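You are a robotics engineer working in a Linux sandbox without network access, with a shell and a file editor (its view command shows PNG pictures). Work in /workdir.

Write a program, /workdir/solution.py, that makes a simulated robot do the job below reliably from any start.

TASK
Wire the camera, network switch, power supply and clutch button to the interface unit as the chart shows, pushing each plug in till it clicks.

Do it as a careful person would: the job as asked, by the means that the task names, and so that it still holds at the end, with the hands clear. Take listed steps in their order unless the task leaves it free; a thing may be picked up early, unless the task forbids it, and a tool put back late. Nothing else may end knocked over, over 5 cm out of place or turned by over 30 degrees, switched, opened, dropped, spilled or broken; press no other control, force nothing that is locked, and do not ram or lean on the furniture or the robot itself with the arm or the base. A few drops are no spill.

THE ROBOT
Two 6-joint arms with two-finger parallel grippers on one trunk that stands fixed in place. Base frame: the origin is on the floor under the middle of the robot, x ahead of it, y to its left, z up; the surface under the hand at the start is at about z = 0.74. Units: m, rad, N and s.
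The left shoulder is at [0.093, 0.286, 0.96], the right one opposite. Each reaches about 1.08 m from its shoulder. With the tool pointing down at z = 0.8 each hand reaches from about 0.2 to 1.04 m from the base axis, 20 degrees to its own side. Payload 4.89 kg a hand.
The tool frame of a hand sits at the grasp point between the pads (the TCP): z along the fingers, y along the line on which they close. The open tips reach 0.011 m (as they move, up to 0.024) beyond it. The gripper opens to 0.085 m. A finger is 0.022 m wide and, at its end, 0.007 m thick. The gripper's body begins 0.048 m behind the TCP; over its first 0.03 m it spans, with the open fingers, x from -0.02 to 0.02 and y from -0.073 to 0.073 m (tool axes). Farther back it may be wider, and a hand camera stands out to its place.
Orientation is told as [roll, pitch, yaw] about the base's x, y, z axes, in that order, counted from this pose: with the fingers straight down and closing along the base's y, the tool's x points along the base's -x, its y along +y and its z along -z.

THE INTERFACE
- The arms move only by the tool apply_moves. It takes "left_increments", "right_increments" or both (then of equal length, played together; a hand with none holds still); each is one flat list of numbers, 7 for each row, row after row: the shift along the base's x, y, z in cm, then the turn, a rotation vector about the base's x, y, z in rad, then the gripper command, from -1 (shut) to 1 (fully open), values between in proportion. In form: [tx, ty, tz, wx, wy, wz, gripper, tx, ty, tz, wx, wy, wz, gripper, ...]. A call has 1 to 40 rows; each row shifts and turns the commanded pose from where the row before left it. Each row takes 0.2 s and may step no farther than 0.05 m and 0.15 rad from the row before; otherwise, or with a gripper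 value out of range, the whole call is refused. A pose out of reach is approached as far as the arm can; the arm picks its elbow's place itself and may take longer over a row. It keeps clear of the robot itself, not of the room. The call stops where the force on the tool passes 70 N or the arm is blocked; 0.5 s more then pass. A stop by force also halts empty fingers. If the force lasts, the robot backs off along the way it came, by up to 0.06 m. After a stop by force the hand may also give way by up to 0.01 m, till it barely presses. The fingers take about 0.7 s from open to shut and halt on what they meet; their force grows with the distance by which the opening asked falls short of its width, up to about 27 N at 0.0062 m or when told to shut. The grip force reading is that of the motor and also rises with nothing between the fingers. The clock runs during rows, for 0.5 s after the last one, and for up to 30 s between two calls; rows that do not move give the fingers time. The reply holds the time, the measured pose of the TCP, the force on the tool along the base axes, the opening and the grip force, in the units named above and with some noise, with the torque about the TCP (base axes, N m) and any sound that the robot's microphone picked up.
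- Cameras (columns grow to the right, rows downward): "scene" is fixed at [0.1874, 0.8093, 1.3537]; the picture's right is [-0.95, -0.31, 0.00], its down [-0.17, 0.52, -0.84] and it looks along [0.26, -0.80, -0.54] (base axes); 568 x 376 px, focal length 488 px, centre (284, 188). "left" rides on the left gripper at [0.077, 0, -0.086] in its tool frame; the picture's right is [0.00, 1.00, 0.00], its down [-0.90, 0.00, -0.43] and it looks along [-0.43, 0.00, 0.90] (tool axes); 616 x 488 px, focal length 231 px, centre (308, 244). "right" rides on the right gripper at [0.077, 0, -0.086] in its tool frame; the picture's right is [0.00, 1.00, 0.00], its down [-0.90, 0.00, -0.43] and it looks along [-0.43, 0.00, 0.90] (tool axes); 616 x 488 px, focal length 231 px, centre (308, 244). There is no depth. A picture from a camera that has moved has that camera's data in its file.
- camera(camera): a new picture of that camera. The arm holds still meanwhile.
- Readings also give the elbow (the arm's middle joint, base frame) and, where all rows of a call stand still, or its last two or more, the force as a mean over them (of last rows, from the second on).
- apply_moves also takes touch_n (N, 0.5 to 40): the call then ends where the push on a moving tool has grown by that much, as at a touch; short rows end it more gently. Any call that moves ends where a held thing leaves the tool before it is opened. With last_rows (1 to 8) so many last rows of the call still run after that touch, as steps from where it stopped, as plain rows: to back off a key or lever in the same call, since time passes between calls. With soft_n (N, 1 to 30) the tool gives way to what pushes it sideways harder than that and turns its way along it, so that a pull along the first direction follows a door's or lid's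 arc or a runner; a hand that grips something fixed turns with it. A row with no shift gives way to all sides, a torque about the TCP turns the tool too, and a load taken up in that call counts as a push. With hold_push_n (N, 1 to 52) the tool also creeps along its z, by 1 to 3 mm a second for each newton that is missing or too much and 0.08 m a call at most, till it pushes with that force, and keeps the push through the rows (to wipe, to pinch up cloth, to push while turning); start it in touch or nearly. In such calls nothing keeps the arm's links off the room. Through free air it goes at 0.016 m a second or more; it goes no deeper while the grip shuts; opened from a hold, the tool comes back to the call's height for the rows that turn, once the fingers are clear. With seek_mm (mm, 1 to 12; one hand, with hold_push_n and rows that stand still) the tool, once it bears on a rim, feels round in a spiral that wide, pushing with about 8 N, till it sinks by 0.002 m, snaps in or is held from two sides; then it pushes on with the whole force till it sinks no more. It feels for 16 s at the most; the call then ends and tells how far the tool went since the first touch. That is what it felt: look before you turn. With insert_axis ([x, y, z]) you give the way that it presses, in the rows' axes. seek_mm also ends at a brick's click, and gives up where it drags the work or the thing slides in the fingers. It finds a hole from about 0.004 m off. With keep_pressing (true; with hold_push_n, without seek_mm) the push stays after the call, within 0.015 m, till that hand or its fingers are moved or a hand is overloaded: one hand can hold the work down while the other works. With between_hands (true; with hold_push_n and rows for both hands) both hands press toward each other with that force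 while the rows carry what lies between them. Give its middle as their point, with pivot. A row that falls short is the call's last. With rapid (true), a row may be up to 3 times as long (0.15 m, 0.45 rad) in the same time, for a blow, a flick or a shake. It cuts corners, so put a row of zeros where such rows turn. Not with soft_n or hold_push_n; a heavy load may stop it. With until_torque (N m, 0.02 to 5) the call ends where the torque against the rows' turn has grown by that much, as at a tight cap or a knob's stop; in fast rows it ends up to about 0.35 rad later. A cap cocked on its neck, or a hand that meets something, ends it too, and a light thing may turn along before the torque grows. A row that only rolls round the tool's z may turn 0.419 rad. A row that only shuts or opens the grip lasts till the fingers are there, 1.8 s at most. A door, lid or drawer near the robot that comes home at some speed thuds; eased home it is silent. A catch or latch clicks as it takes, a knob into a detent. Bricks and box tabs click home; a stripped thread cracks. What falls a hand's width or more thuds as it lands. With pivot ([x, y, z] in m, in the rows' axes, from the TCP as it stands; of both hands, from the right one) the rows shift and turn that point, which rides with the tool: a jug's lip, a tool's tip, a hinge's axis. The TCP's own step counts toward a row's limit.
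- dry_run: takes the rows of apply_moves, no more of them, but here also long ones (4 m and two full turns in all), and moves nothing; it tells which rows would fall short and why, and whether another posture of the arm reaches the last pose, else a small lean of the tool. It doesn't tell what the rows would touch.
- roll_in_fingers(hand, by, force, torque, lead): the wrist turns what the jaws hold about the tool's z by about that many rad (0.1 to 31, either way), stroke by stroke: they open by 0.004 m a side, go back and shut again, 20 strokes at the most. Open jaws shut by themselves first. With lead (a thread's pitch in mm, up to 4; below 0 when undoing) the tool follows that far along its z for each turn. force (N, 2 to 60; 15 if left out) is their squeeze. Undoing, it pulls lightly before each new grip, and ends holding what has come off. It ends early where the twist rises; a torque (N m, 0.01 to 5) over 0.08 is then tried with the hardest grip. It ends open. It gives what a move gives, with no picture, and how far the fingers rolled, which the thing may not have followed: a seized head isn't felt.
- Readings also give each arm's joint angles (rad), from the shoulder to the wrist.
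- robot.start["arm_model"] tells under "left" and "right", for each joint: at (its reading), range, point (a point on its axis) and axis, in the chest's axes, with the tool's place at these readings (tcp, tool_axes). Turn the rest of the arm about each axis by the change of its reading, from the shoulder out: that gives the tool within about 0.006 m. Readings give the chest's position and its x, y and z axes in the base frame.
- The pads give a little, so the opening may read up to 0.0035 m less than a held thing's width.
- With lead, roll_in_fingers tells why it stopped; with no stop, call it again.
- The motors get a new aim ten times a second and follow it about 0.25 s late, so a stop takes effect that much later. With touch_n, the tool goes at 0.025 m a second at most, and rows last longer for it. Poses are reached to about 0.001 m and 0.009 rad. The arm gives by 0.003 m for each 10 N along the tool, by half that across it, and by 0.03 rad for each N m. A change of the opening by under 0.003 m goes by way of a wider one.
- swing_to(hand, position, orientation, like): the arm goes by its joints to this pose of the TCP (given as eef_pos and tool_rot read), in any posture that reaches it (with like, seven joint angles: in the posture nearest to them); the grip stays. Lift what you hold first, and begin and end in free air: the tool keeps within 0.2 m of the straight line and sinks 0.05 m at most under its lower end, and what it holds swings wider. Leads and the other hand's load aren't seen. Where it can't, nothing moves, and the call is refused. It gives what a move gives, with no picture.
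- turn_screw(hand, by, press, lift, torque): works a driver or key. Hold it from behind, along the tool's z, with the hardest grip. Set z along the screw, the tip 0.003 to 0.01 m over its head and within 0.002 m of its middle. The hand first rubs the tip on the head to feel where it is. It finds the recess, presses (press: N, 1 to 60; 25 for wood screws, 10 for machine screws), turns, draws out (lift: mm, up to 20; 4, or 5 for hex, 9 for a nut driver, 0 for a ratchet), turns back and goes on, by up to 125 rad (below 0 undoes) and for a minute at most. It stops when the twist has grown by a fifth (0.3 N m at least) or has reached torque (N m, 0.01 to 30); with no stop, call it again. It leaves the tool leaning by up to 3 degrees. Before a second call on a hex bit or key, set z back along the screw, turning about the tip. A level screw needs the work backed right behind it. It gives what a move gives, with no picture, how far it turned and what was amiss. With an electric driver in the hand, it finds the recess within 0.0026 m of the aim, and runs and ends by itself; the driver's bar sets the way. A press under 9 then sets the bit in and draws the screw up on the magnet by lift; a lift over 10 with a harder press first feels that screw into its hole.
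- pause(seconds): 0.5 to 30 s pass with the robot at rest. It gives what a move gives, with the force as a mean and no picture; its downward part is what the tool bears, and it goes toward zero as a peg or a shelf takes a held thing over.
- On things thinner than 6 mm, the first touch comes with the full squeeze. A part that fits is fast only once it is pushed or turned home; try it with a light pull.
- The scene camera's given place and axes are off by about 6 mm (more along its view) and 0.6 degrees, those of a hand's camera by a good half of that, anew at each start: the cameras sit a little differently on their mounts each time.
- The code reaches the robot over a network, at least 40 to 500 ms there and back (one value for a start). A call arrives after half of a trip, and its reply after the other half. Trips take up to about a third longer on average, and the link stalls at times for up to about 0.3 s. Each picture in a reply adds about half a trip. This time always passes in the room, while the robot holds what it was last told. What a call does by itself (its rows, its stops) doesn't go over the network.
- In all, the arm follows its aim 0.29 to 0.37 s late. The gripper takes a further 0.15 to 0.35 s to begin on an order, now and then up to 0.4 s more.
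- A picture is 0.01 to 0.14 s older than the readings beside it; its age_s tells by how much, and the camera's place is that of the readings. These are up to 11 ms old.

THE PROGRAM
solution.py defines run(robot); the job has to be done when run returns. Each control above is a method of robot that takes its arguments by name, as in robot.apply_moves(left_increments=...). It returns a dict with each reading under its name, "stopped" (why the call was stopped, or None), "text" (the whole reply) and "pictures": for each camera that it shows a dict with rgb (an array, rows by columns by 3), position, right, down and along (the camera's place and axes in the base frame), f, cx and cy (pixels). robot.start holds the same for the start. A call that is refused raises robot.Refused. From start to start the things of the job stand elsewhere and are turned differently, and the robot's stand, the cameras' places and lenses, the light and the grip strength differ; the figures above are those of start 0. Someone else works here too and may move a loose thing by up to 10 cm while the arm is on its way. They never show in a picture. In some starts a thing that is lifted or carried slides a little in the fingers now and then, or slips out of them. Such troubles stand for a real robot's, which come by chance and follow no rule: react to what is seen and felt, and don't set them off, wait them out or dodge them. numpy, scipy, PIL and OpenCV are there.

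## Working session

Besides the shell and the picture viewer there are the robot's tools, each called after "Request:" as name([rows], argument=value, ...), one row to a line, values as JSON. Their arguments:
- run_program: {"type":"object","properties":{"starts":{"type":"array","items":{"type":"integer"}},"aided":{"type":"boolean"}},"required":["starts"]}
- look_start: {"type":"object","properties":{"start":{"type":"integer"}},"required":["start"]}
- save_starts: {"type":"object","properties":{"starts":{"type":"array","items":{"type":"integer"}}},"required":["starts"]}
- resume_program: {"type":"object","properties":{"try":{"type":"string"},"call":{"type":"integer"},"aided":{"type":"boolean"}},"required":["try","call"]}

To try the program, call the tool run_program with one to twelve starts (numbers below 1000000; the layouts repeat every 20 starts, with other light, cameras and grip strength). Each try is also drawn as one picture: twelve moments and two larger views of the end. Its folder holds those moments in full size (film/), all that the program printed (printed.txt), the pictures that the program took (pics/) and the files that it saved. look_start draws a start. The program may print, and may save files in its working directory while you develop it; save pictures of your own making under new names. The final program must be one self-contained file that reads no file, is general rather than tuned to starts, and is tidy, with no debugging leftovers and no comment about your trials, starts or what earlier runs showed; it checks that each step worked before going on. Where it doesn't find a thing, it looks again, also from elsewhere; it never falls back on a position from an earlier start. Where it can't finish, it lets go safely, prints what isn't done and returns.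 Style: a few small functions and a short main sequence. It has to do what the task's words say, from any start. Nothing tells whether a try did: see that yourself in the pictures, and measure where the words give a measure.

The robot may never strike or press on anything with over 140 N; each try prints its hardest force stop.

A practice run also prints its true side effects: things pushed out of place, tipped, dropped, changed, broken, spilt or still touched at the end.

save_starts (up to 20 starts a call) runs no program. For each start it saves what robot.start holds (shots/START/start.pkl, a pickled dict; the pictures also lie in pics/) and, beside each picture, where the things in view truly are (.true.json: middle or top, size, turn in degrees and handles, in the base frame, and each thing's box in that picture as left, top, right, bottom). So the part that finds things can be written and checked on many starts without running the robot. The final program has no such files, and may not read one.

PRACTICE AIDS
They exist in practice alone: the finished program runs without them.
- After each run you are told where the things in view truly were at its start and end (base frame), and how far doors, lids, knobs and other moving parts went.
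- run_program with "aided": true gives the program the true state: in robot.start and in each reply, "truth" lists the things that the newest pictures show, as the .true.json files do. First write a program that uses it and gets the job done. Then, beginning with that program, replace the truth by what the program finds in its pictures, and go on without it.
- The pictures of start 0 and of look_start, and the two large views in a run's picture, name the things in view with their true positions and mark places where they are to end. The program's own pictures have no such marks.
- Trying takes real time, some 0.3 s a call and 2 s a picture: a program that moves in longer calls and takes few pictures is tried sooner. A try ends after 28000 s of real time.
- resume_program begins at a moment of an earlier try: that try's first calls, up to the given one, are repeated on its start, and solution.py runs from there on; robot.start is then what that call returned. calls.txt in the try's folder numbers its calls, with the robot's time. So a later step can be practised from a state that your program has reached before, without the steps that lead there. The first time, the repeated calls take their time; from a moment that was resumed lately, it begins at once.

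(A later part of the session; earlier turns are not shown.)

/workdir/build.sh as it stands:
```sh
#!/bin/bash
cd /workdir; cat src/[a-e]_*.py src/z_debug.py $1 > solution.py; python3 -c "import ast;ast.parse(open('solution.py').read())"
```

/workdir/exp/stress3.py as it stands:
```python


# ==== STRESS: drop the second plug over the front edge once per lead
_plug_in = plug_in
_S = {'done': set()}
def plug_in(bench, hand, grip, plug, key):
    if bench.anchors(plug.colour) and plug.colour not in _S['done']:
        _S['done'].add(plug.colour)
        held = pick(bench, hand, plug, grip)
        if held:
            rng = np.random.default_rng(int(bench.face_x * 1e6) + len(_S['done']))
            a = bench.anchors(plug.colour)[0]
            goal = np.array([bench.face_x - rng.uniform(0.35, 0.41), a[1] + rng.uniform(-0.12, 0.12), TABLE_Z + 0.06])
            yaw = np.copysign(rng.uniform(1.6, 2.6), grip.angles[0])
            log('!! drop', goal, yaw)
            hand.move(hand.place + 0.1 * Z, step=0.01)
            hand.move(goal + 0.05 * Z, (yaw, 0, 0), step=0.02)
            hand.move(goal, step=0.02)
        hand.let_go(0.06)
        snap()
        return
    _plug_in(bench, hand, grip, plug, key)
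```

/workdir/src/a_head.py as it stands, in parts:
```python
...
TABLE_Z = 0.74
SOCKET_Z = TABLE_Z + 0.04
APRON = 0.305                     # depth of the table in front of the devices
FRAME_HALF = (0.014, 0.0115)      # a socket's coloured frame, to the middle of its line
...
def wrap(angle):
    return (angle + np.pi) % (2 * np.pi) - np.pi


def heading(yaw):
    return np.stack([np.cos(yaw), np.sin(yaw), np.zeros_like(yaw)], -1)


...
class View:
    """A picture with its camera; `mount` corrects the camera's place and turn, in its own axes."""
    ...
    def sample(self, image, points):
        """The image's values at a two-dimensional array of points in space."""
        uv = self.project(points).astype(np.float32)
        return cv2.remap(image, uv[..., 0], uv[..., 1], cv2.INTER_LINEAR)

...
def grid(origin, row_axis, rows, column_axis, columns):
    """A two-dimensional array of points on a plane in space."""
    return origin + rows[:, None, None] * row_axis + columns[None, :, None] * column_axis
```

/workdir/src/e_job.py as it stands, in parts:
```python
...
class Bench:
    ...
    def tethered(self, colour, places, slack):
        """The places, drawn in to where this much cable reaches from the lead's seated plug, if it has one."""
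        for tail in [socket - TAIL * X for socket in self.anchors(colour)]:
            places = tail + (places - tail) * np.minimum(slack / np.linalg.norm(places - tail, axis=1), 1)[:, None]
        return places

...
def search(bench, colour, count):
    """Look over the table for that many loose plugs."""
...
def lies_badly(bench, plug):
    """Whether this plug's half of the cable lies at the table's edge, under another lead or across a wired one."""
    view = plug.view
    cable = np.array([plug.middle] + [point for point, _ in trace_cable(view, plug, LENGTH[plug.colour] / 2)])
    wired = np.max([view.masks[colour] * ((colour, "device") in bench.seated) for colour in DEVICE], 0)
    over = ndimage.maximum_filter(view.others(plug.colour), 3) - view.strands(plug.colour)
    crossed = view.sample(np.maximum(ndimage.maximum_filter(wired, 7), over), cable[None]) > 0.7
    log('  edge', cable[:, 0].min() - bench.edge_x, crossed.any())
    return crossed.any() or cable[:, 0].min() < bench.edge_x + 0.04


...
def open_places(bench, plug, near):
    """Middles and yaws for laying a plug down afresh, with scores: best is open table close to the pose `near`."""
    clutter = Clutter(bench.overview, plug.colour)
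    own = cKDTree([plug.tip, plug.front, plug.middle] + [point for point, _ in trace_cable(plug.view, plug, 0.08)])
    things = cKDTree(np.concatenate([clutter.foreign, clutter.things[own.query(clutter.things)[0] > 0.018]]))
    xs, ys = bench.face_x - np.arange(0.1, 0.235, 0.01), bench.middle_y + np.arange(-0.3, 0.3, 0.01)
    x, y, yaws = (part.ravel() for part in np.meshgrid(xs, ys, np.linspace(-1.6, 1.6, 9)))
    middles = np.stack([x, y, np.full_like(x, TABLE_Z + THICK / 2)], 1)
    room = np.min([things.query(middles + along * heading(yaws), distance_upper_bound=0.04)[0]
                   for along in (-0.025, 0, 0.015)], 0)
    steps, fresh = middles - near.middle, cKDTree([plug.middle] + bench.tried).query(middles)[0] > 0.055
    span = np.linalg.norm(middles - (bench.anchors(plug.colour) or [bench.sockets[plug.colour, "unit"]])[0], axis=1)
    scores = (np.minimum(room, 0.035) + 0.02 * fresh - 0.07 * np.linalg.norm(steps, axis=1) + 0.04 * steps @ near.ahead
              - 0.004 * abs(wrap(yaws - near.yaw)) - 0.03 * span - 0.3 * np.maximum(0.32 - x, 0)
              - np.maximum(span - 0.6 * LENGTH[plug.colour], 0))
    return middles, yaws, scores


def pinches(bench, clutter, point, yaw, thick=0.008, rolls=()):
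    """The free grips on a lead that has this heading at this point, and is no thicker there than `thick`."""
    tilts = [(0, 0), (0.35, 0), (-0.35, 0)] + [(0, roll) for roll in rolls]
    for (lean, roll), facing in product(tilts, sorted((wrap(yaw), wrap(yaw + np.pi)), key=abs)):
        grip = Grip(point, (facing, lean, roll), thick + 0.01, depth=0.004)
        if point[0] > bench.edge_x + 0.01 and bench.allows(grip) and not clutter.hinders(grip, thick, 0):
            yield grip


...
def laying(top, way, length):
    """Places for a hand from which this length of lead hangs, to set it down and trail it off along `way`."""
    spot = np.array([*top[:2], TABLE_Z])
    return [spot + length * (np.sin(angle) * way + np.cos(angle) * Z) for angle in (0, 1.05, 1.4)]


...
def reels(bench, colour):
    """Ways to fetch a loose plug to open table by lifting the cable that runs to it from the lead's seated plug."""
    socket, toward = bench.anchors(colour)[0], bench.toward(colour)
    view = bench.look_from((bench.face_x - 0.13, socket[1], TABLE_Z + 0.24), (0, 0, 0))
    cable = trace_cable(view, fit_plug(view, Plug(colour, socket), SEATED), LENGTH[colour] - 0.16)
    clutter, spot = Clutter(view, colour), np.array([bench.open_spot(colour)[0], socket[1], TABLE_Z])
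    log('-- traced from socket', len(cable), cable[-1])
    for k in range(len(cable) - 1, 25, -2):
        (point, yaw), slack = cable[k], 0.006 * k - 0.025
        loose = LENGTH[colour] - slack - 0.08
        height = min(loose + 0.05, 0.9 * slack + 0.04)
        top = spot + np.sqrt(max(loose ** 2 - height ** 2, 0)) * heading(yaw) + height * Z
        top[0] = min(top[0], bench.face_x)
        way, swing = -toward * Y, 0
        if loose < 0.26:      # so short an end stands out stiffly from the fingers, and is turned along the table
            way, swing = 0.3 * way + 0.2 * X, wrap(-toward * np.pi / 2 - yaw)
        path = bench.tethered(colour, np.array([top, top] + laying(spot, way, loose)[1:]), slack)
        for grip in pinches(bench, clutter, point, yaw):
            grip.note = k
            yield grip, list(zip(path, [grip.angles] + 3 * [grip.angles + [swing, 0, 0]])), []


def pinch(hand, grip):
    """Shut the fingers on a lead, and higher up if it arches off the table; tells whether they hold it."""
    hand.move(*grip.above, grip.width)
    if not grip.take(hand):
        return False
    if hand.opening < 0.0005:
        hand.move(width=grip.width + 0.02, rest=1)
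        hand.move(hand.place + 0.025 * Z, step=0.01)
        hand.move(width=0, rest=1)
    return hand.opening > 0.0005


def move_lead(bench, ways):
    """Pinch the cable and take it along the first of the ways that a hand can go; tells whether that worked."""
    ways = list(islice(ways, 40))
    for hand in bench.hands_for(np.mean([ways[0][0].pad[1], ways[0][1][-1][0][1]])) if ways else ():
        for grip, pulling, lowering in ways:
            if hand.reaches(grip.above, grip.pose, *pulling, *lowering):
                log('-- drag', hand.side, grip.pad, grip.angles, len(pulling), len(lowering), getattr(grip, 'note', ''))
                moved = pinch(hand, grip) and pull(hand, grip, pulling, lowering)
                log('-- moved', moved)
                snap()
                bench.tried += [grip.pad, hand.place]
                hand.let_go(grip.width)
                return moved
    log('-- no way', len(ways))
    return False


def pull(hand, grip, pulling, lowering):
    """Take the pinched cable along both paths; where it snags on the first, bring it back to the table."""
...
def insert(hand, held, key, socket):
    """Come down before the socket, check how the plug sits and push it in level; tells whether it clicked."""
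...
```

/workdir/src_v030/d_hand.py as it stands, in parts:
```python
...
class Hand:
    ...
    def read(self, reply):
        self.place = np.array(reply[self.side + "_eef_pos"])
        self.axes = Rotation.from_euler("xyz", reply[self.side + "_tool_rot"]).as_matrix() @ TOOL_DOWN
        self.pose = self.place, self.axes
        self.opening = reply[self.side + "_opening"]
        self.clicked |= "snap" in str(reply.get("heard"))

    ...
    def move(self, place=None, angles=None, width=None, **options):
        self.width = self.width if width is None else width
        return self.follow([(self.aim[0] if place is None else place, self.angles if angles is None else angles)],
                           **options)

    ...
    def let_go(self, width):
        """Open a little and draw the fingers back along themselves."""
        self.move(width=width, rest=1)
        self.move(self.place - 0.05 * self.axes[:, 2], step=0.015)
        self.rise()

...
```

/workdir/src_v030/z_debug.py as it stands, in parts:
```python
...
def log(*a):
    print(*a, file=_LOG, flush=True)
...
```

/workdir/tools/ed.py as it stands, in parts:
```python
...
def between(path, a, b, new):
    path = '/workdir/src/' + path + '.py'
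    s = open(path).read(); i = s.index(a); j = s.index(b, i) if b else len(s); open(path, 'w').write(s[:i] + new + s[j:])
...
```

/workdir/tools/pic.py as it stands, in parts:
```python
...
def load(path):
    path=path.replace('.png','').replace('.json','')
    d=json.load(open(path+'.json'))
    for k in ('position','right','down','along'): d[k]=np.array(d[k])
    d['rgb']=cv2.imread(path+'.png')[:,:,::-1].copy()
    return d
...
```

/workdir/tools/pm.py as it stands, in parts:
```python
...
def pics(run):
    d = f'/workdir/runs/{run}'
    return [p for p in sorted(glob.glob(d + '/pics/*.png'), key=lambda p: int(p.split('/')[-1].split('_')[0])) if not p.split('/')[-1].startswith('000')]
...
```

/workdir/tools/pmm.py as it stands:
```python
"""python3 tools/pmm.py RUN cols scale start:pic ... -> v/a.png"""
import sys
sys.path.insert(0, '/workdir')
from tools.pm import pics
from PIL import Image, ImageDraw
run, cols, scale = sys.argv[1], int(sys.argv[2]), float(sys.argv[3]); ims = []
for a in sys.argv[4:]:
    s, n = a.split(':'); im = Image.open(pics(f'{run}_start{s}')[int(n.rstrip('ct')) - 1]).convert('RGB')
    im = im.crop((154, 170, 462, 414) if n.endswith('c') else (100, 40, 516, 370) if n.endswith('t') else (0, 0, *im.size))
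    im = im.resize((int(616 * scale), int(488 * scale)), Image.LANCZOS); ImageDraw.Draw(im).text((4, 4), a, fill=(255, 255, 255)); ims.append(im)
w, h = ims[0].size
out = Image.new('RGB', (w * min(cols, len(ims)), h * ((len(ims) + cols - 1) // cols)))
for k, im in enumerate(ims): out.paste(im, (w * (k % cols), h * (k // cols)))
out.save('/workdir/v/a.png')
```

View /workdir/v/a.png

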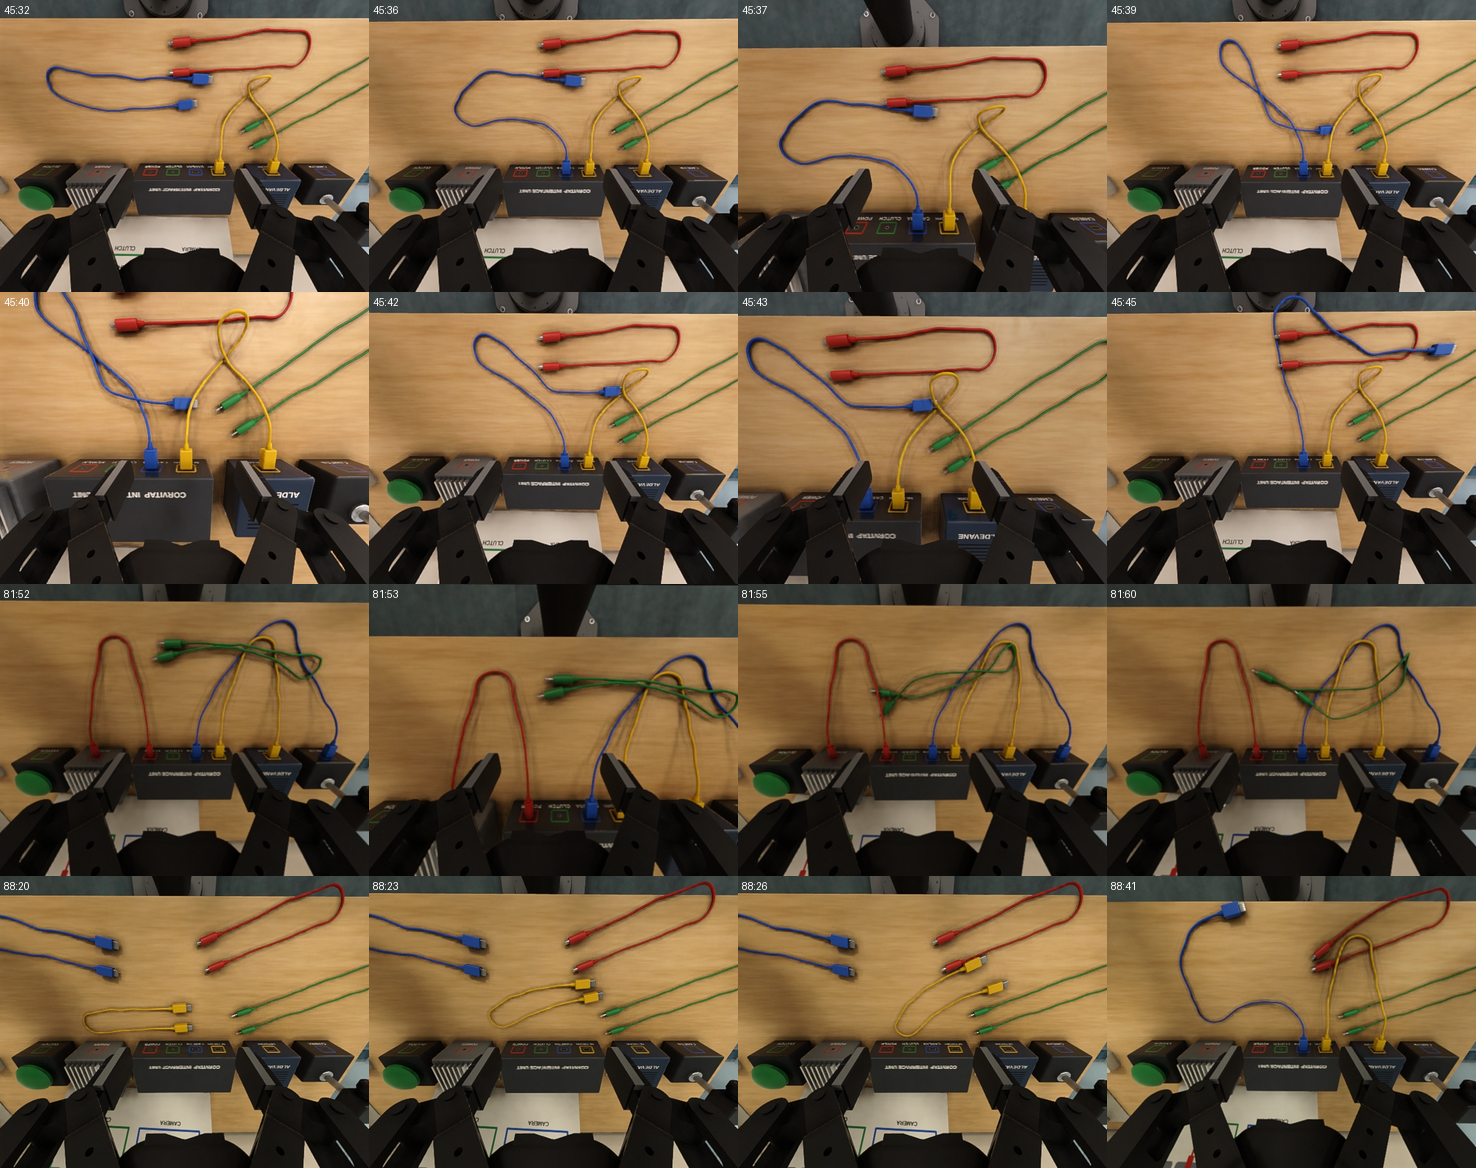

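```bash
cd /workdir && cat > tools/landing.py <<'E'
import glob, re, numpy as np
R = []
for f in sorted(glob.glob('/workdir/runs/02[4-8]_*/log.txt') + glob.glob('/workdir/runs/03*/log.txt')):
    L = open(f).read().split('\n')
    for i, l in enumerate(L):
        m = re.match(r'===== found (\w+) (\d) of (\d)', l)
        if m: need = m.groups()
        m = re.search(r'\] 4 0 \((-?[\d.]+), array\(\[\s*(\S+?)\s*,\s*(\S+?)\s*,.*?\]\), np.float64\((\S+)\)\)', l)
        if m:
            j = next(k for k in range(i, len(L)) if L[k].startswith('-- moved'))
            if 'True' not in L[j]: continue
            e = next((k for k in range(j, len(L)) if L[k].startswith('===== found')), None)
            if e is None or L[e].split()[2] != need[0]: continue
            ps = [np.array([float(x) for x in q.groups()]) for s in L[j:e] for q in [re.match(r'  \?survey \w+ at \[\s*(\S+)\s+(\S+)\s+\S+\s*\] yaw (\S+)', s)] if q]
            if not ps: continue
            loose, x, y, yaw = map(float, m.groups())
            if loose >= 1 or loose == 0: loose = 0.03 + 0.006 * loose
            p = min(ps, key=lambda p: np.hypot(p[0] - x, p[1] - y)); d = p[:2] - [x, y]
            nxt = next((s for s in L[e + 1:] if s.startswith('===== (')), '')
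            R.append((int(need[2]), loose, d @ [np.cos(yaw), np.sin(yaw)], d @ [-np.sin(yaw), np.cos(yaw)], 'BLOCKED' in nxt))
R = np.array(R); np.set_printoptions(precision=3, suppress=True)
for n in (1, 2):
    for lo, hi in ((-1, 0), (0, 0.045), (0.045, 0.3)):
        s = R[(R[:, 0] == n) & (R[:, 1] > lo) & (R[:, 1] <= hi)]
        if len(s): print(n, lo, hi, len(s), 'ahead', np.percentile(s[:, 2], [10, 50, 90]), 'aside', np.percentile(abs(s[:, 3]), [50, 90]), 'blocked', s[:, 4].mean().round(2))
E
python3 tools/landing.py; cat > /tmp/e.py <<'E'
import sys, glob; sys.path.insert(0, '/workdir')
from tools.off import *
for f in sorted(glob.glob('/workdir/runs/030_*/log.txt')):
    run = f.split('/')[-2]; l = next(l for l in open(f) if l.startswith('STATE')); st = eval(l.split(' ', 2)[2])
    face, ym = np.mean([v[:2] for v in st['sockets'].values()], 0); P = pics(run)[19]
    v = View(load(P), np.array(st['mounts']['left' if 'left' in P.split('/')[-1] else 'right']))
    xs = np.arange(face - 0.34, face - 0.2, 0.001)
    im = v.sample(v.balanced, grid(TABLE_Z * Z, X, xs, Y, ym + np.arange(-0.2, 0.2, 0.002)))
    wood = np.median(im[..., 0] - im[..., 2], 1) > 50
    print(run, round(face, 3), round(face - xs[wood.argmax()], 3))
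E
python3 /tmp/e.py
```

```text
1 -1 0 12 ahead [0.001 0.003 0.006] aside [0.002 0.003] blocked 0.0
1 0 0.045 31 ahead [0.    0.006 0.037] aside [0.005 0.045] blocked 0.23
1 0.045 0.3 16 ahead [0.002 0.003 0.026] aside [0.003 0.022] blocked 0.12
2 -1 0 13 ahead [-0.007 -0.003  0.001] aside [0.002 0.003] blocked 0.0
2 0 0.045 24 ahead [-0.     0.002  0.004] aside [0.002 0.005] blocked 0.17
2 0.045 0.3 12 ahead [-0.017 -0.003  0.004] aside [0.015 0.021] blocked 0.17
030_start11 0.666 0.285
030_start45 0.616 0.284
030_start81 0.515 0.285
030_start85 0.615 0.285
030_start86 0.516 0.284
030_start87 0.515 0.285
030_start88 0.515 0.285
030_start91 0.665 0.285
030_start97 0.616 0.284
030_start99 0.615 0.284
```

```bash
cd /workdir && PYTHONPATH=. python3 - <<'E'
from tools.ed import *
sub(A, "APRON = 0.305 ", "APRON = 0.285 ")
sub(J, "point[0] > bench.edge_x + 0.01", "point[0] > bench.edge_x - 0.01")
sub(J, "cable[:, 0].min() < bench.edge_x + 0.04", "cable[:, 0].min() < bench.edge_x + 0.02")
sub(J, "for along in (-0.025, 0, 0.015)]", "for along in (-0.025, 0, 0.025)]")
s = open('/workdir/exp/stress3.py').read()
s = s.replace("plug.colour not in _S['done']:", "plug.colour not in _S['done'] and plug.colour in ('yellow', 'red'):").replace("rng.uniform(0.35, 0.41)", "rng.uniform(0.32, 0.36)")
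s += '''
ROUNDS, ATTEMPTS = 1, 7
_wire = wire
def wire(bench, colour):
    if colour != 'green':
        _wire(bench, colour)
'''
open('/workdir/exp/stress3.py', 'w').write(s)
E
./build.sh exp/stress3.py
```

```text
(no output)
```

Request:
run_program(starts=[60,64,65,69,73,79], aided=true)

```text
start 60: the program ran to its end; ended at 897 s after 400 calls; force stops 0; side effects: none; picture: runs/031_start60/film.png
truly, at the start (base frame, m): blue lead middle [0.416, -0.094, 0.743]; blue plug middle [0.387, 0.067, 0.747], turned 19.0 degrees; blue plug middle [0.339, 0.05, 0.747], turned 19.0 degrees; yellow lead middle [0.495, -0.057, 0.743]; yellow plug middle [0.499, 0.078, 0.747], turned 9.0 degrees; yellow plug middle [0.449, 0.071, 0.747], turned 9.0 degrees; red lead middle [0.376, 0.28, 0.743]; red plug middle [0.391, 0.147, 0.747], turned 176.0 degrees; red plug middle [0.341, 0.151, 0.747], turned 176.0 degrees; green lead middle [0.5, 0.353, 0.743]; green plug middle [0.539, 0.191, 0.747], turned -175.0 degrees; green plug middle [0.489, 0.187, 0.747], turned -175.0 degrees; wiring chart middle [0.837, 0.067, 0.873], turned -84.0 degrees; gear cover middle [0.63, -0.49, 0.76], turned -90.0 degrees; thumb nut middle [0.53, -0.48, 0.747], turned -90.0 degrees; light switch rocker middle [0.985, 0.35, 1.123], turned to 7.0 degrees (shut -7.0, open 7.0)
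truly, at the end (base frame, m): blue lead middle [0.408, 0.272, 0.755]; blue plug middle [0.549, 0.126, 0.78], turned -91.0 degrees; blue plug middle [0.549, 0.424, 0.78], turned -89.0 degrees; yellow lead middle [0.424, 0.231, 0.763]; yellow plug middle [0.549, 0.177, 0.78], turned -88.0 degrees; yellow plug middle [0.551, 0.3, 0.78], turned -90.0 degrees; red lead middle [0.347, 0.044, 0.732]; red plug middle [0.548, 0.022, 0.781], turned -91.0 degrees; green lead middle [0.5, 0.353, 0.743]; green plug middle [0.539, 0.191, 0.747], turned -175.0 degrees; green plug middle [0.489, 0.187, 0.747], turned -175.0 degrees; toothed slide middle [0.375, -0.651, 0.76], turned -90.0 degrees; new pinion middle [0.4, -0.55, 0.751], turned -90.0 degrees; thumb nut middle [0.53, -0.54, 0.747], turned -90.0 degrees; thumb nut middle [0.53, -0.48, 0.747], turned -90.0 degrees; toothed slide middle [0.385, -0.769, 0.76], turned 90.0 degrees
truly, parts that move: light switch rocker turns from -7 (shut) to 7 (open) degrees: 7 at the start, 7 to 7 on the way, 7 at the end
Not done: the green lead is not plugged into the interface unit.
Not done: the red lead is not plugged into the power supply.
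Not done: the green lead is not plugged into the clutch button.

start 64: the program ran to its end; ended at 1077 s after 402 calls; force stops 0; side effects: none; picture: runs/031_start64/film.png
truly, at the start (base frame, m): blue lead middle [0.352, -0.326, 0.743]; blue plug middle [0.397, -0.169, 0.747], turned -7.0 degrees; blue plug middle [0.347, -0.163, 0.747], turned -7.0 degrees; yellow lead middle [0.521, -0.317, 0.743]; yellow plug middle [0.495, -0.181, 0.747], turned 36.0 degrees; yellow plug middle [0.454, -0.21, 0.747], turned 36.0 degrees; red lead middle [0.463, 0.226, 0.743]; red plug middle [0.512, 0.101, 0.747], turned -169.0 degrees; red plug middle [0.463, 0.092, 0.747], turned -169.0 degrees; green lead middle [0.414, 0.073, 0.743]; green plug middle [0.509, -0.064, 0.747], turned -154.0 degrees; green plug middle [0.464, -0.086, 0.747], turned -154.0 degrees; wiring chart middle [0.838, -0.219, 0.873], turned -83.0 degrees; thumb nut middle [0.53, -0.68, 0.747], turned -90.0 degrees; gear cover middle [0.63, -0.69, 0.76], turned -90.0 degrees
truly, at the end (base frame, m): blue lead middle [0.408, 0.076, 0.756]; blue plug middle [0.549, -0.074, 0.781], turned -91.0 degrees; blue plug middle [0.549, 0.225, 0.78], turned -90.0 degrees; yellow lead middle [0.43, 0.059, 0.762]; yellow plug middle [0.55, -0.023, 0.78], turned -88.0 degrees; yellow plug middle [0.551, 0.1, 0.78], turned -90.0 degrees; red lead middle [0.423, -0.239, 0.767]; red plug middle [0.549, -0.178, 0.781], turned -91.0 degrees; red plug middle [0.55, -0.3, 0.781], turned -89.0 degrees; green lead middle [0.414, 0.073, 0.743]; green plug middle [0.509, -0.064, 0.747], turned -154.0 degrees; green plug middle [0.464, -0.086, 0.747], turned -154.0 degrees; thumb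 nut middle [0.53, -0.68, 0.747], turned -90.0 degrees; new pinion middle [0.4, -0.75, 0.751], turned -90.0 degrees; thumb nut middle [0.53, -0.74, 0.747], turned -90.0 degrees; gear cover middle [0.63, -0.69, 0.76], turned -90.0 degrees
Not done: the green lead is not plugged into the interface unit.
Not done: the green lead is not plugged into the clutch button.

start 65: the program ran to its end; ended at 1008 s after 442 calls; force stops 0; side effects: none; picture: runs/031_start65/film.png
truly, at the start (base frame, m): blue lead middle [0.366, -0.222, 0.743]; blue plug middle [0.425, -0.069, 0.747], turned -12.0 degrees; blue plug middle [0.376, -0.059, 0.747], turned -12.0 degrees; yellow lead middle [0.557, -0.173, 0.743]; yellow plug middle [0.541, -0.037, 0.747], turned 22.0 degrees; yellow plug middle [0.494, -0.056, 0.747], turned 22.0 degrees; red lead middle [0.377, 0.229, 0.743]; red plug middle [0.414, 0.1, 0.747], turned -175.0 degrees; red plug middle [0.364, 0.095, 0.747], turned -175.0 degrees; green lead middle [0.446, 0.396, 0.743]; green plug middle [0.558, 0.274, 0.747], turned -146.0 degrees; green plug middle [0.516, 0.246, 0.747], turned -146.0 degrees; light switch rocker middle [1.035, 0.35, 1.123], turned to 7.0 degrees (shut -7.0, open 7.0); wiring chart middle [0.912, 0.025, 0.873], turned -91.0 degrees
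truly, at the end (base frame, m): blue lead middle [0.457, 0.277, 0.758]; blue plug middle [0.599, 0.126, 0.78], turned -90.0 degrees; blue plug middle [0.599, 0.425, 0.78], turned -89.0 degrees; yellow lead middle [0.482, 0.219, 0.753]; yellow plug middle [0.601, 0.3, 0.779], turned -90.0 degrees; yellow plug middle [0.428, 0.295, 0.749], turned -44.0 degrees; red lead middle [0.475, -0.048, 0.763]; red plug middle [0.598, 0.022, 0.781], turned -90.0 degrees; red plug middle [0.6, -0.1, 0.78], turned -90.0 degrees; green lead middle [0.446, 0.396, 0.743]; green plug middle [0.558, 0.274, 0.747], turned -146.0 degrees; green plug middle [0.517, 0.246, 0.747], turned -146.0 degrees; toothed slide middle [0.425, -0.651, 0.76], turned -90.0 degrees; new pinion middle [0.45, -0.55, 0.751], turned -90.0 degrees; thumb nut middle [0.58, -0.54, 0.747], turned -90.0 degrees; toothed slide middle [0.435, -0.769, 0.76], turned 90.0 degrees
truly, parts that move: light switch rocker turns from -7 (shut) to 7 (open) degrees: 7 at the start, 7 to 7 on the way, 7 at the end
Not done: the green lead is not plugged into the interface unit.
Not done: the yellow lead is not plugged into the interface unit.
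Not done: the green lead is not plugged into the clutch button.

start 69: the program ran to its end; ended at 891 s after 384 calls; force stops 0; side effects: none; picture: runs/031_start69/film.png
truly, at the start (base frame, m): blue lead middle [0.372, -0.302, 0.743]; blue plug middle [0.376, -0.139, 0.747], turned 8.0 degrees; blue plug middle [0.326, -0.146, 0.747], turned 8.0 degrees; yellow lead middle [0.469, -0.38, 0.743]; yellow plug middle [0.516, -0.253, 0.747], turned -10.0 degrees; yellow plug middle [0.467, -0.244, 0.747], turned -10.0 degrees; red lead middle [0.367, 0.155, 0.743]; red plug middle [0.388, 0.023, 0.747], turned 178.0 degrees; red plug middle [0.338, 0.024, 0.747], turned 178.0 degrees; green lead middle [0.491, 0.181, 0.743]; green plug middle [0.524, 0.014, 0.747], turned 166.0 degrees; green plug middle [0.475, 0.026, 0.747], turned 166.0 degrees; wiring chart middle [0.853, -0.114, 0.873], turned -95.0 degrees
truly, at the end (base frame, m): blue lead middle [0.407, 0.066, 0.758]; blue plug middle [0.549, -0.074, 0.78], turned -90.0 degrees; blue plug middle [0.549, 0.225, 0.781], turned -89.0 degrees; yellow lead middle [0.399, -0.029, 0.783]; yellow plug middle [0.551, -0.022, 0.78], turned -90.0 degrees; yellow plug middle [0.448, -0.068, 0.751], turned 103.0 degrees; red lead middle [0.423, -0.229, 0.765]; red plug middle [0.549, -0.178, 0.78], turned -90.0 degrees; red plug middle [0.55, -0.3, 0.78], turned -90.0 degrees; green lead middle [0.491, 0.181, 0.743]; green plug middle [0.524, 0.014, 0.747], turned 166.0 degrees; green plug middle [0.475, 0.026, 0.747], turned 166.0 degrees; thumb nut middle [0.53, -0.68, 0.747], turned -90.0 degrees; new pinion middle [0.4, -0.75, 0.751], turned -90.0 degrees; thumb nut middle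 [0.53, -0.74, 0.747], turned -90.0 degrees; gear cover middle [0.63, -0.69, 0.76], turned -90.0 degrees
Not done: the green lead is not plugged into the interface unit.
Not done: the yellow lead is not plugged into the network switch.
Not done: the green lead is not plugged into the clutch button.

start 73: the program ran to its end; ended at 734 s after 331 calls; force stops 0; side effects: none; picture: runs/031_start73/film.png
truly, at the start (base frame, m): blue lead middle [0.382, -0.087, 0.743]; blue plug middle [0.407, 0.074, 0.747], turned 0.0 degrees; blue plug middle [0.357, 0.074, 0.747], turned 0.0 degrees; yellow lead middle [0.545, -0.183, 0.743]; yellow plug middle [0.569, -0.05, 0.747], turned 0.0 degrees; yellow plug middle [0.519, -0.05, 0.747], turned 0.0 degrees; red lead middle [0.439, 0.385, 0.743]; red plug middle [0.447, 0.251, 0.747], turned 173.0 degrees; red plug middle [0.397, 0.257, 0.747], turned 173.0 degrees; green lead middle [0.553, 0.423, 0.743]; green plug middle [0.552, 0.253, 0.747], turned 154.0 degrees; green plug middle [0.507, 0.276, 0.747], turned 154.0 degrees; wiring chart middle [0.873, -0.046, 0.873], turned -100.0 degrees
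truly, at the end (base frame, m): blue lead middle [0.458, 0.275, 0.755]; blue plug middle [0.599, 0.126, 0.781], turned -91.0 degrees; blue plug middle [0.6, 0.425, 0.78], turned -90.0 degrees; yellow lead middle [0.476, 0.237, 0.768]; yellow plug middle [0.6, 0.178, 0.78], turned -90.0 degrees; yellow plug middle [0.602, 0.3, 0.78], turned -90.0 degrees; red lead middle [0.474, -0.043, 0.765]; red plug middle [0.598, 0.022, 0.781], turned -90.0 degrees; red plug middle [0.6, -0.1, 0.78], turned -89.0 degrees; green lead middle [0.553, 0.423, 0.743]; green plug middle [0.552, 0.253, 0.747], turned 154.0 degrees; green plug middle [0.507, 0.276, 0.747], turned 154.0 degrees; toothed slide middle [0.425, -0.651, 0.76], turned -90.0 degrees; new pinion middle [0.45, -0.55, 0.751], turned -90.0 degrees; thumb nut middle [0.58, -0.54, 0.747], turned -90.0 degrees; toothed slide middle [0.435, -0.769, 0.76], turned 90.0 degrees
Not done: the green lead is not plugged into the interface unit.
Not done: the green lead is not plugged into the clutch button.

start 79: the program ran to its end; ended at 990 s after 414 calls; force stops 0; side effects: none; picture: runs/031_start79/film.png
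truly, at the start (base frame, m): blue lead middle [0.412, -0.215, 0.743]; blue plug middle [0.419, -0.051, 0.747], turned 6.0 degrees; blue plug middle [0.369, -0.057, 0.747], turned 6.0 degrees; yellow lead middle [0.52, -0.251, 0.743]; yellow plug middle [0.534, -0.116, 0.747], turned 5.0 degrees; yellow plug middle [0.484, -0.121, 0.747], turned 5.0 degrees; red lead middle [0.376, 0.195, 0.743]; red plug middle [0.447, 0.082, 0.747], turned -158.0 degrees; red plug middle [0.401, 0.063, 0.747], turned -158.0 degrees; green lead middle [0.545, 0.299, 0.743]; green plug middle [0.57, 0.135, 0.747], turned 180.0 degrees; green plug middle [0.519, 0.135, 0.747], turned 180.0 degrees; wiring chart middle [0.867, -0.141, 0.873], turned -95.0 degrees; thumb nut middle [0.58, -0.63, 0.747], turned -90.0 degrees
truly, at the end (base frame, m): blue lead middle [0.459, 0.127, 0.754]; blue plug middle [0.599, -0.024, 0.78], turned -90.0 degrees; blue plug middle [0.6, 0.275, 0.78], turned -90.0 degrees; yellow lead middle [0.474, 0.086, 0.761]; yellow plug middle [0.599, 0.028, 0.78], turned -90.0 degrees; yellow plug middle [0.6, 0.151, 0.781], turned -92.0 degrees; red lead middle [0.476, -0.179, 0.763]; red plug middle [0.598, -0.128, 0.781], turned -91.0 degrees; red plug middle [0.6, -0.25, 0.78], turned -90.0 degrees; green lead middle [0.545, 0.299, 0.743]; green plug middle [0.57, 0.135, 0.747], turned 180.0 degrees; green plug middle [0.519, 0.135, 0.747], turned 180.0 degrees; new pinion middle [0.45, -0.7, 0.751], turned -90.0 degrees; thumb nut middle [0.58, -0.63, 0.747], turned -90.0 degrees; toothed slide middle [0.425, -0.801, 0.76], turned -90.0 degrees; thumb nut middle [0.58, -0.69, 0.747], turned -90.0 degrees
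Not done: the green lead is not plugged into the interface unit.
Not done: the green lead is not plugged into the clutch button.
```

```bash
cd /workdir; python3 tools/brief.py 031 | cut -c1-260; grep -hE -B2 "heard: .*pop" runs/031_*/log.txt | cut -c1-170
```

```text
60 |Y: Pu21 ok Bd25 d Pd28 OOR#102 R lost41 R! Pd45 ok |B: Pu49 ok Pd53 ok |R: L Pu61 ok Pd65 lost71 R lost77 R! lost83 R lost89 R!
64 |Y: Pu21 ok Pd25 lost31 R lost37 R! Pd41 ok |B: Bu45 d Pu48 ok Pd52 ok |R: L Pu60 ok Pd64 OOR#284 lost70 R lost76 R lost82 R Pd86 ok
65 |Y: Pu21 ok Pd25 lost31 R lost37 R! POP#141 Bd41 d Pd44 TIP14 Pd47 ok |B: L Pu55 ok Bd59 d Pd62 ok |R: L Pu70 ok Pd74 lost80 R lost86 R! Pd90 ok low0.0 low0.0
69 |Y: Pru21 ok Bd25 d Pd28 lost34 R Bd38 d Pd41 TIP142 Pd44 TIP138 |B: Bu47 d Pu50 ok Pd54 ok |R: L Pu62 ok Pd66 lost72 R Pd76 ok
73 |Y: Pru21 ok Pd25 OOR#86 OOR#87 lost31 R! Pd35 ok |B: Pu39 ok Pd43 ok |R: L Pu51 ok Pd55 lost61 R lost67 R! Pd71 ok
79 |Y: Pu21 ok Bd25 d Pd28 lost34 R lost40 R! Bd44 d Pd47 ok |B: Pu51 ok Pd55 ok |R: L Pu63 ok Pd67 lost73 R lost79 R! lost85 R! Pd89 ok
#139 t333/397 l n2 [0.3623, 0.1312, 0.8042] [0.002, -0.005, -0.696] F [0.31, 0.1, 0.05] op 0.0185 
#140 t335/399 l n4 [0.3633, 0.1306, 0.856] [0.002, -0.005, -0.696] F [4.3, 1.2, -1.5] op 0.019 
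#141 t336/400 l n2 [0.3532, 0.1307, 0.9017] [0.002, -0.007, -0.697] F [-0.2, -0.2, -0.2] op 0.0182  heard: pop
```

```bash
cd /workdir && python3 tools/pmm.py 031 4 0.6 64:32 64:33 64:38 64:39 65:32 65:33 65:38 65:39 79:74 79:75 79:80 79:81 60:72 60:73 60:78 60:79; grep -A13 "traced from socket" runs/031_start65/log.txt | cut -c1-150 | head -30
```

```text
-- traced from socket 48 (array([0.3241, 0.1389, 0.743 ]), np.float64(-0.9982853279795365))
-- drag left [0.3637 0.119  0.743 ] [0.0517 0.     0.    ] 4 0 39
#102 t215/251 l n4 [0.3631, 0.1181, 0.899] [0.005, -0.007, 0.054] F [-0.2, -0.5, -0.7] op 0.0184 
#103 t217/252 l n8 [0.364, 0.1204, 0.7846] [0.002, -0.003, 0.054] F [-0.6, -0.2, 0.5] op 0.0184 
#104 t218/253 l n1 [0.3638, 0.1193, 0.7847] [0.002, -0.003, 0.053] F [-0.2, 0.6, -0.6] op 0.0184 
#105 t221/256 l n9 [0.3637, 0.1191, 0.7642] [0.002, -0.004, 0.054] F [0.6, 0.0, 0.2] op 0.0184 {'touch_n': 4} stopped in row 9 (left hand): the force 
#106 t223/257 l n2 [0.3637, 0.1191, 0.7642] [0.002, -0.003, 0.052] F [-0.02, -0.12, 0.02] op 0.0024 
#107 t224/259 l n2 [0.3639, 0.1194, 0.7827] [0.001, -0.003, 0.054] F [-0.7, 0.8, 0.2] op 0.0024 
#108 t233/272 l n40 [0.4476, 0.1804, 0.9497] [0.002, 0.005, 0.052] F [0.1, 0.7, -2.1] op 0.0024 {'touch_n': 4}
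#109 t242/285 l n40 [0.4475, 0.1783, 0.9491] [0.0, 0.009, -0.943] F [0.4, -0.1, -2.3] op 0.0024 {'touch_n': 4}
#110 t250/298 l n40 [0.4632, 0.1411, 0.8917] [0.003, 0.005, -1.569] F [0.3, -0.7, 1.0] op 0.0024 {'touch_n': 4}
#111 t256/304 l n24 [0.4796, 0.1114, 0.7805] [0.003, 0.005, -1.569] F [-0.9, 0.5, 0.0] op 0.0024 {'touch_n': 4}
-- moved True
#112 PIC33 scene
--
-- traced from socket 49 (array([0.3268, 0.1641, 0.743 ]), np.float64(-0.7425545416758943))
-- drag left [0.3616 0.131  0.743 ] [-0.6926  0.      0.    ] 4 0 40
#129 t302/357 l n7 [0.363, 0.1328, 0.9008] [0.005, 0.007, -0.691] F [-0.9, 0.3, -0.4] op 0.0185 
#130 t304/358 l n8 [0.362, 0.1335, 0.7865] [0.003, 0.007, -0.69] F [-0.2, 0.2, -0.3] op 0.0185 
#131 t305/360 l n1 [0.3623, 0.1311, 0.7847] [0.003, 0.007, -0.69] F [-0.1, -0.4, 0.1] op 0.0185 
#132 t308/363 l n9 [0.3622, 0.1305, 0.7644] [0.003, 0.007, -0.69] F [0.0, 0.5, 0.5] op 0.0185 {'touch_n': 4} stopped in row 9 (left hand): the force o
#133 t310/365 l n2 [0.3622, 0.1305, 0.7645] [0.003, 0.007, -0.69] F [0.01, 0.13, -0.2] op 0.0022 
#134 t311/367 l n2 [0.3624, 0.132, 0.7826] [0.003, 0.007, -0.69] F [-0.4, 0.9, -0.7] op 0.0022 
#135 t320/377 l n40 [0.4476, 0.1793, 0.9538] [-0.007, 0.0, -0.69] F [1.3, 0.3, -1.7] op 0.0022 {'touch_n': 4}
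#136 t328/389 l n40 [0.4481, 0.179, 0.9524] [-0.005, 0.009, -1.534] F [2.2, 0.4, -4.3] op 0.0022 {'touch_n': 4} stopped in row 37 (left hand): the for
#137 t331/393 l n12 [0.362, 0.1311, 0.804] [0.002, -0.005, -0.696] F [-0.1, 0.6, -0.3] op 0.0022 
-- moved False
#138 PIC39 scene
#139 t333/397 l n2 [0.3623, 0.1312, 0.8042] [0.002, -0.005, -0.696] F [0.31, 0.1, 0.05] op 0.0185 
--
```

View /workdir/v/a.png

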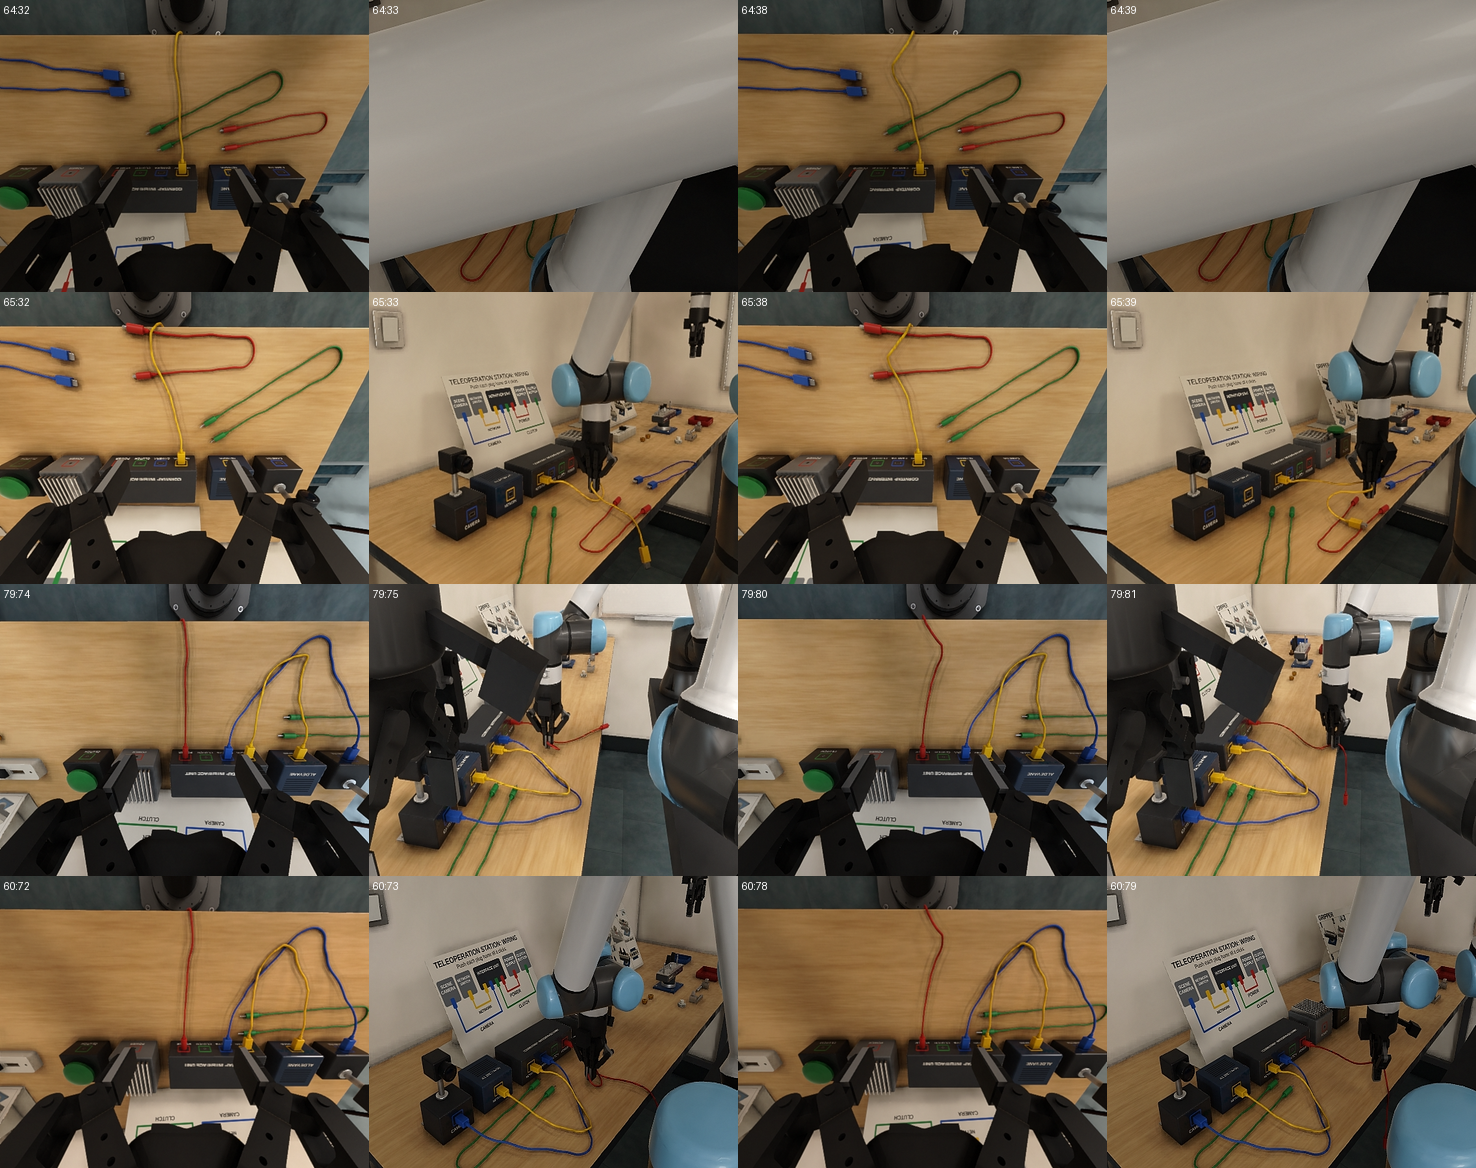

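```bash
cd /workdir && PYTHONPATH=. python3 - <<'E'
from tools.ed import *
between(J, '''        height = min(loose + 0.05, 0.9 * slack + 0.04)''', 'def pinch(', '''        if loose < 0.26:      # so short an end stands out stiffly from the fingers, and is swung round with them
            path = spot + np.array([(0.06, 0, 0.13), (0.06, 0.14 * toward, 0.13), (0.06, 0.14 * toward, 0.03)])
            swing = wrap(-toward * np.pi / 2 - yaw)
        else:
            height = min(loose + 0.05, 0.9 * slack + 0.04)
            top = spot + np.sqrt(max(loose ** 2 - height ** 2, 0)) * heading(yaw) + height * Z
            top[0] = min(top[0], bench.face_x)
            path, swing = np.array([top] + laying(spot, -toward * Y, loose)[1:]), 0
        for grip in pinches(bench, clutter, point, yaw):
            angles = [grip.angles] + 2 * [grip.angles + [swing, 0, 0]]
            grip.note = k
            yield grip, list(zip(bench.tethered(colour, path, slack), angles)), []


''')
sub(J, "hand.move(width=grip.width + 0.02, rest=1)", "hand.move(width=grip.width + 0.006, rest=1)")
sub(J, '''                moved = pinch(hand, grip) and pull(hand, grip, pulling, lowering)
''', '''                pinched = pinch(hand, grip)
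                moved = pinched and pull(hand, grip, pulling, lowering)
''')
sub(J, '''                hand.let_go(grip.width)
                return moved''', '''                hand.let_go(grip.width + 0.02 * pinched)      # a bent cable would wedge in a narrow gap
                return moved''')
E
./build.sh exp/stress3.py
```

```text
(no output)
```

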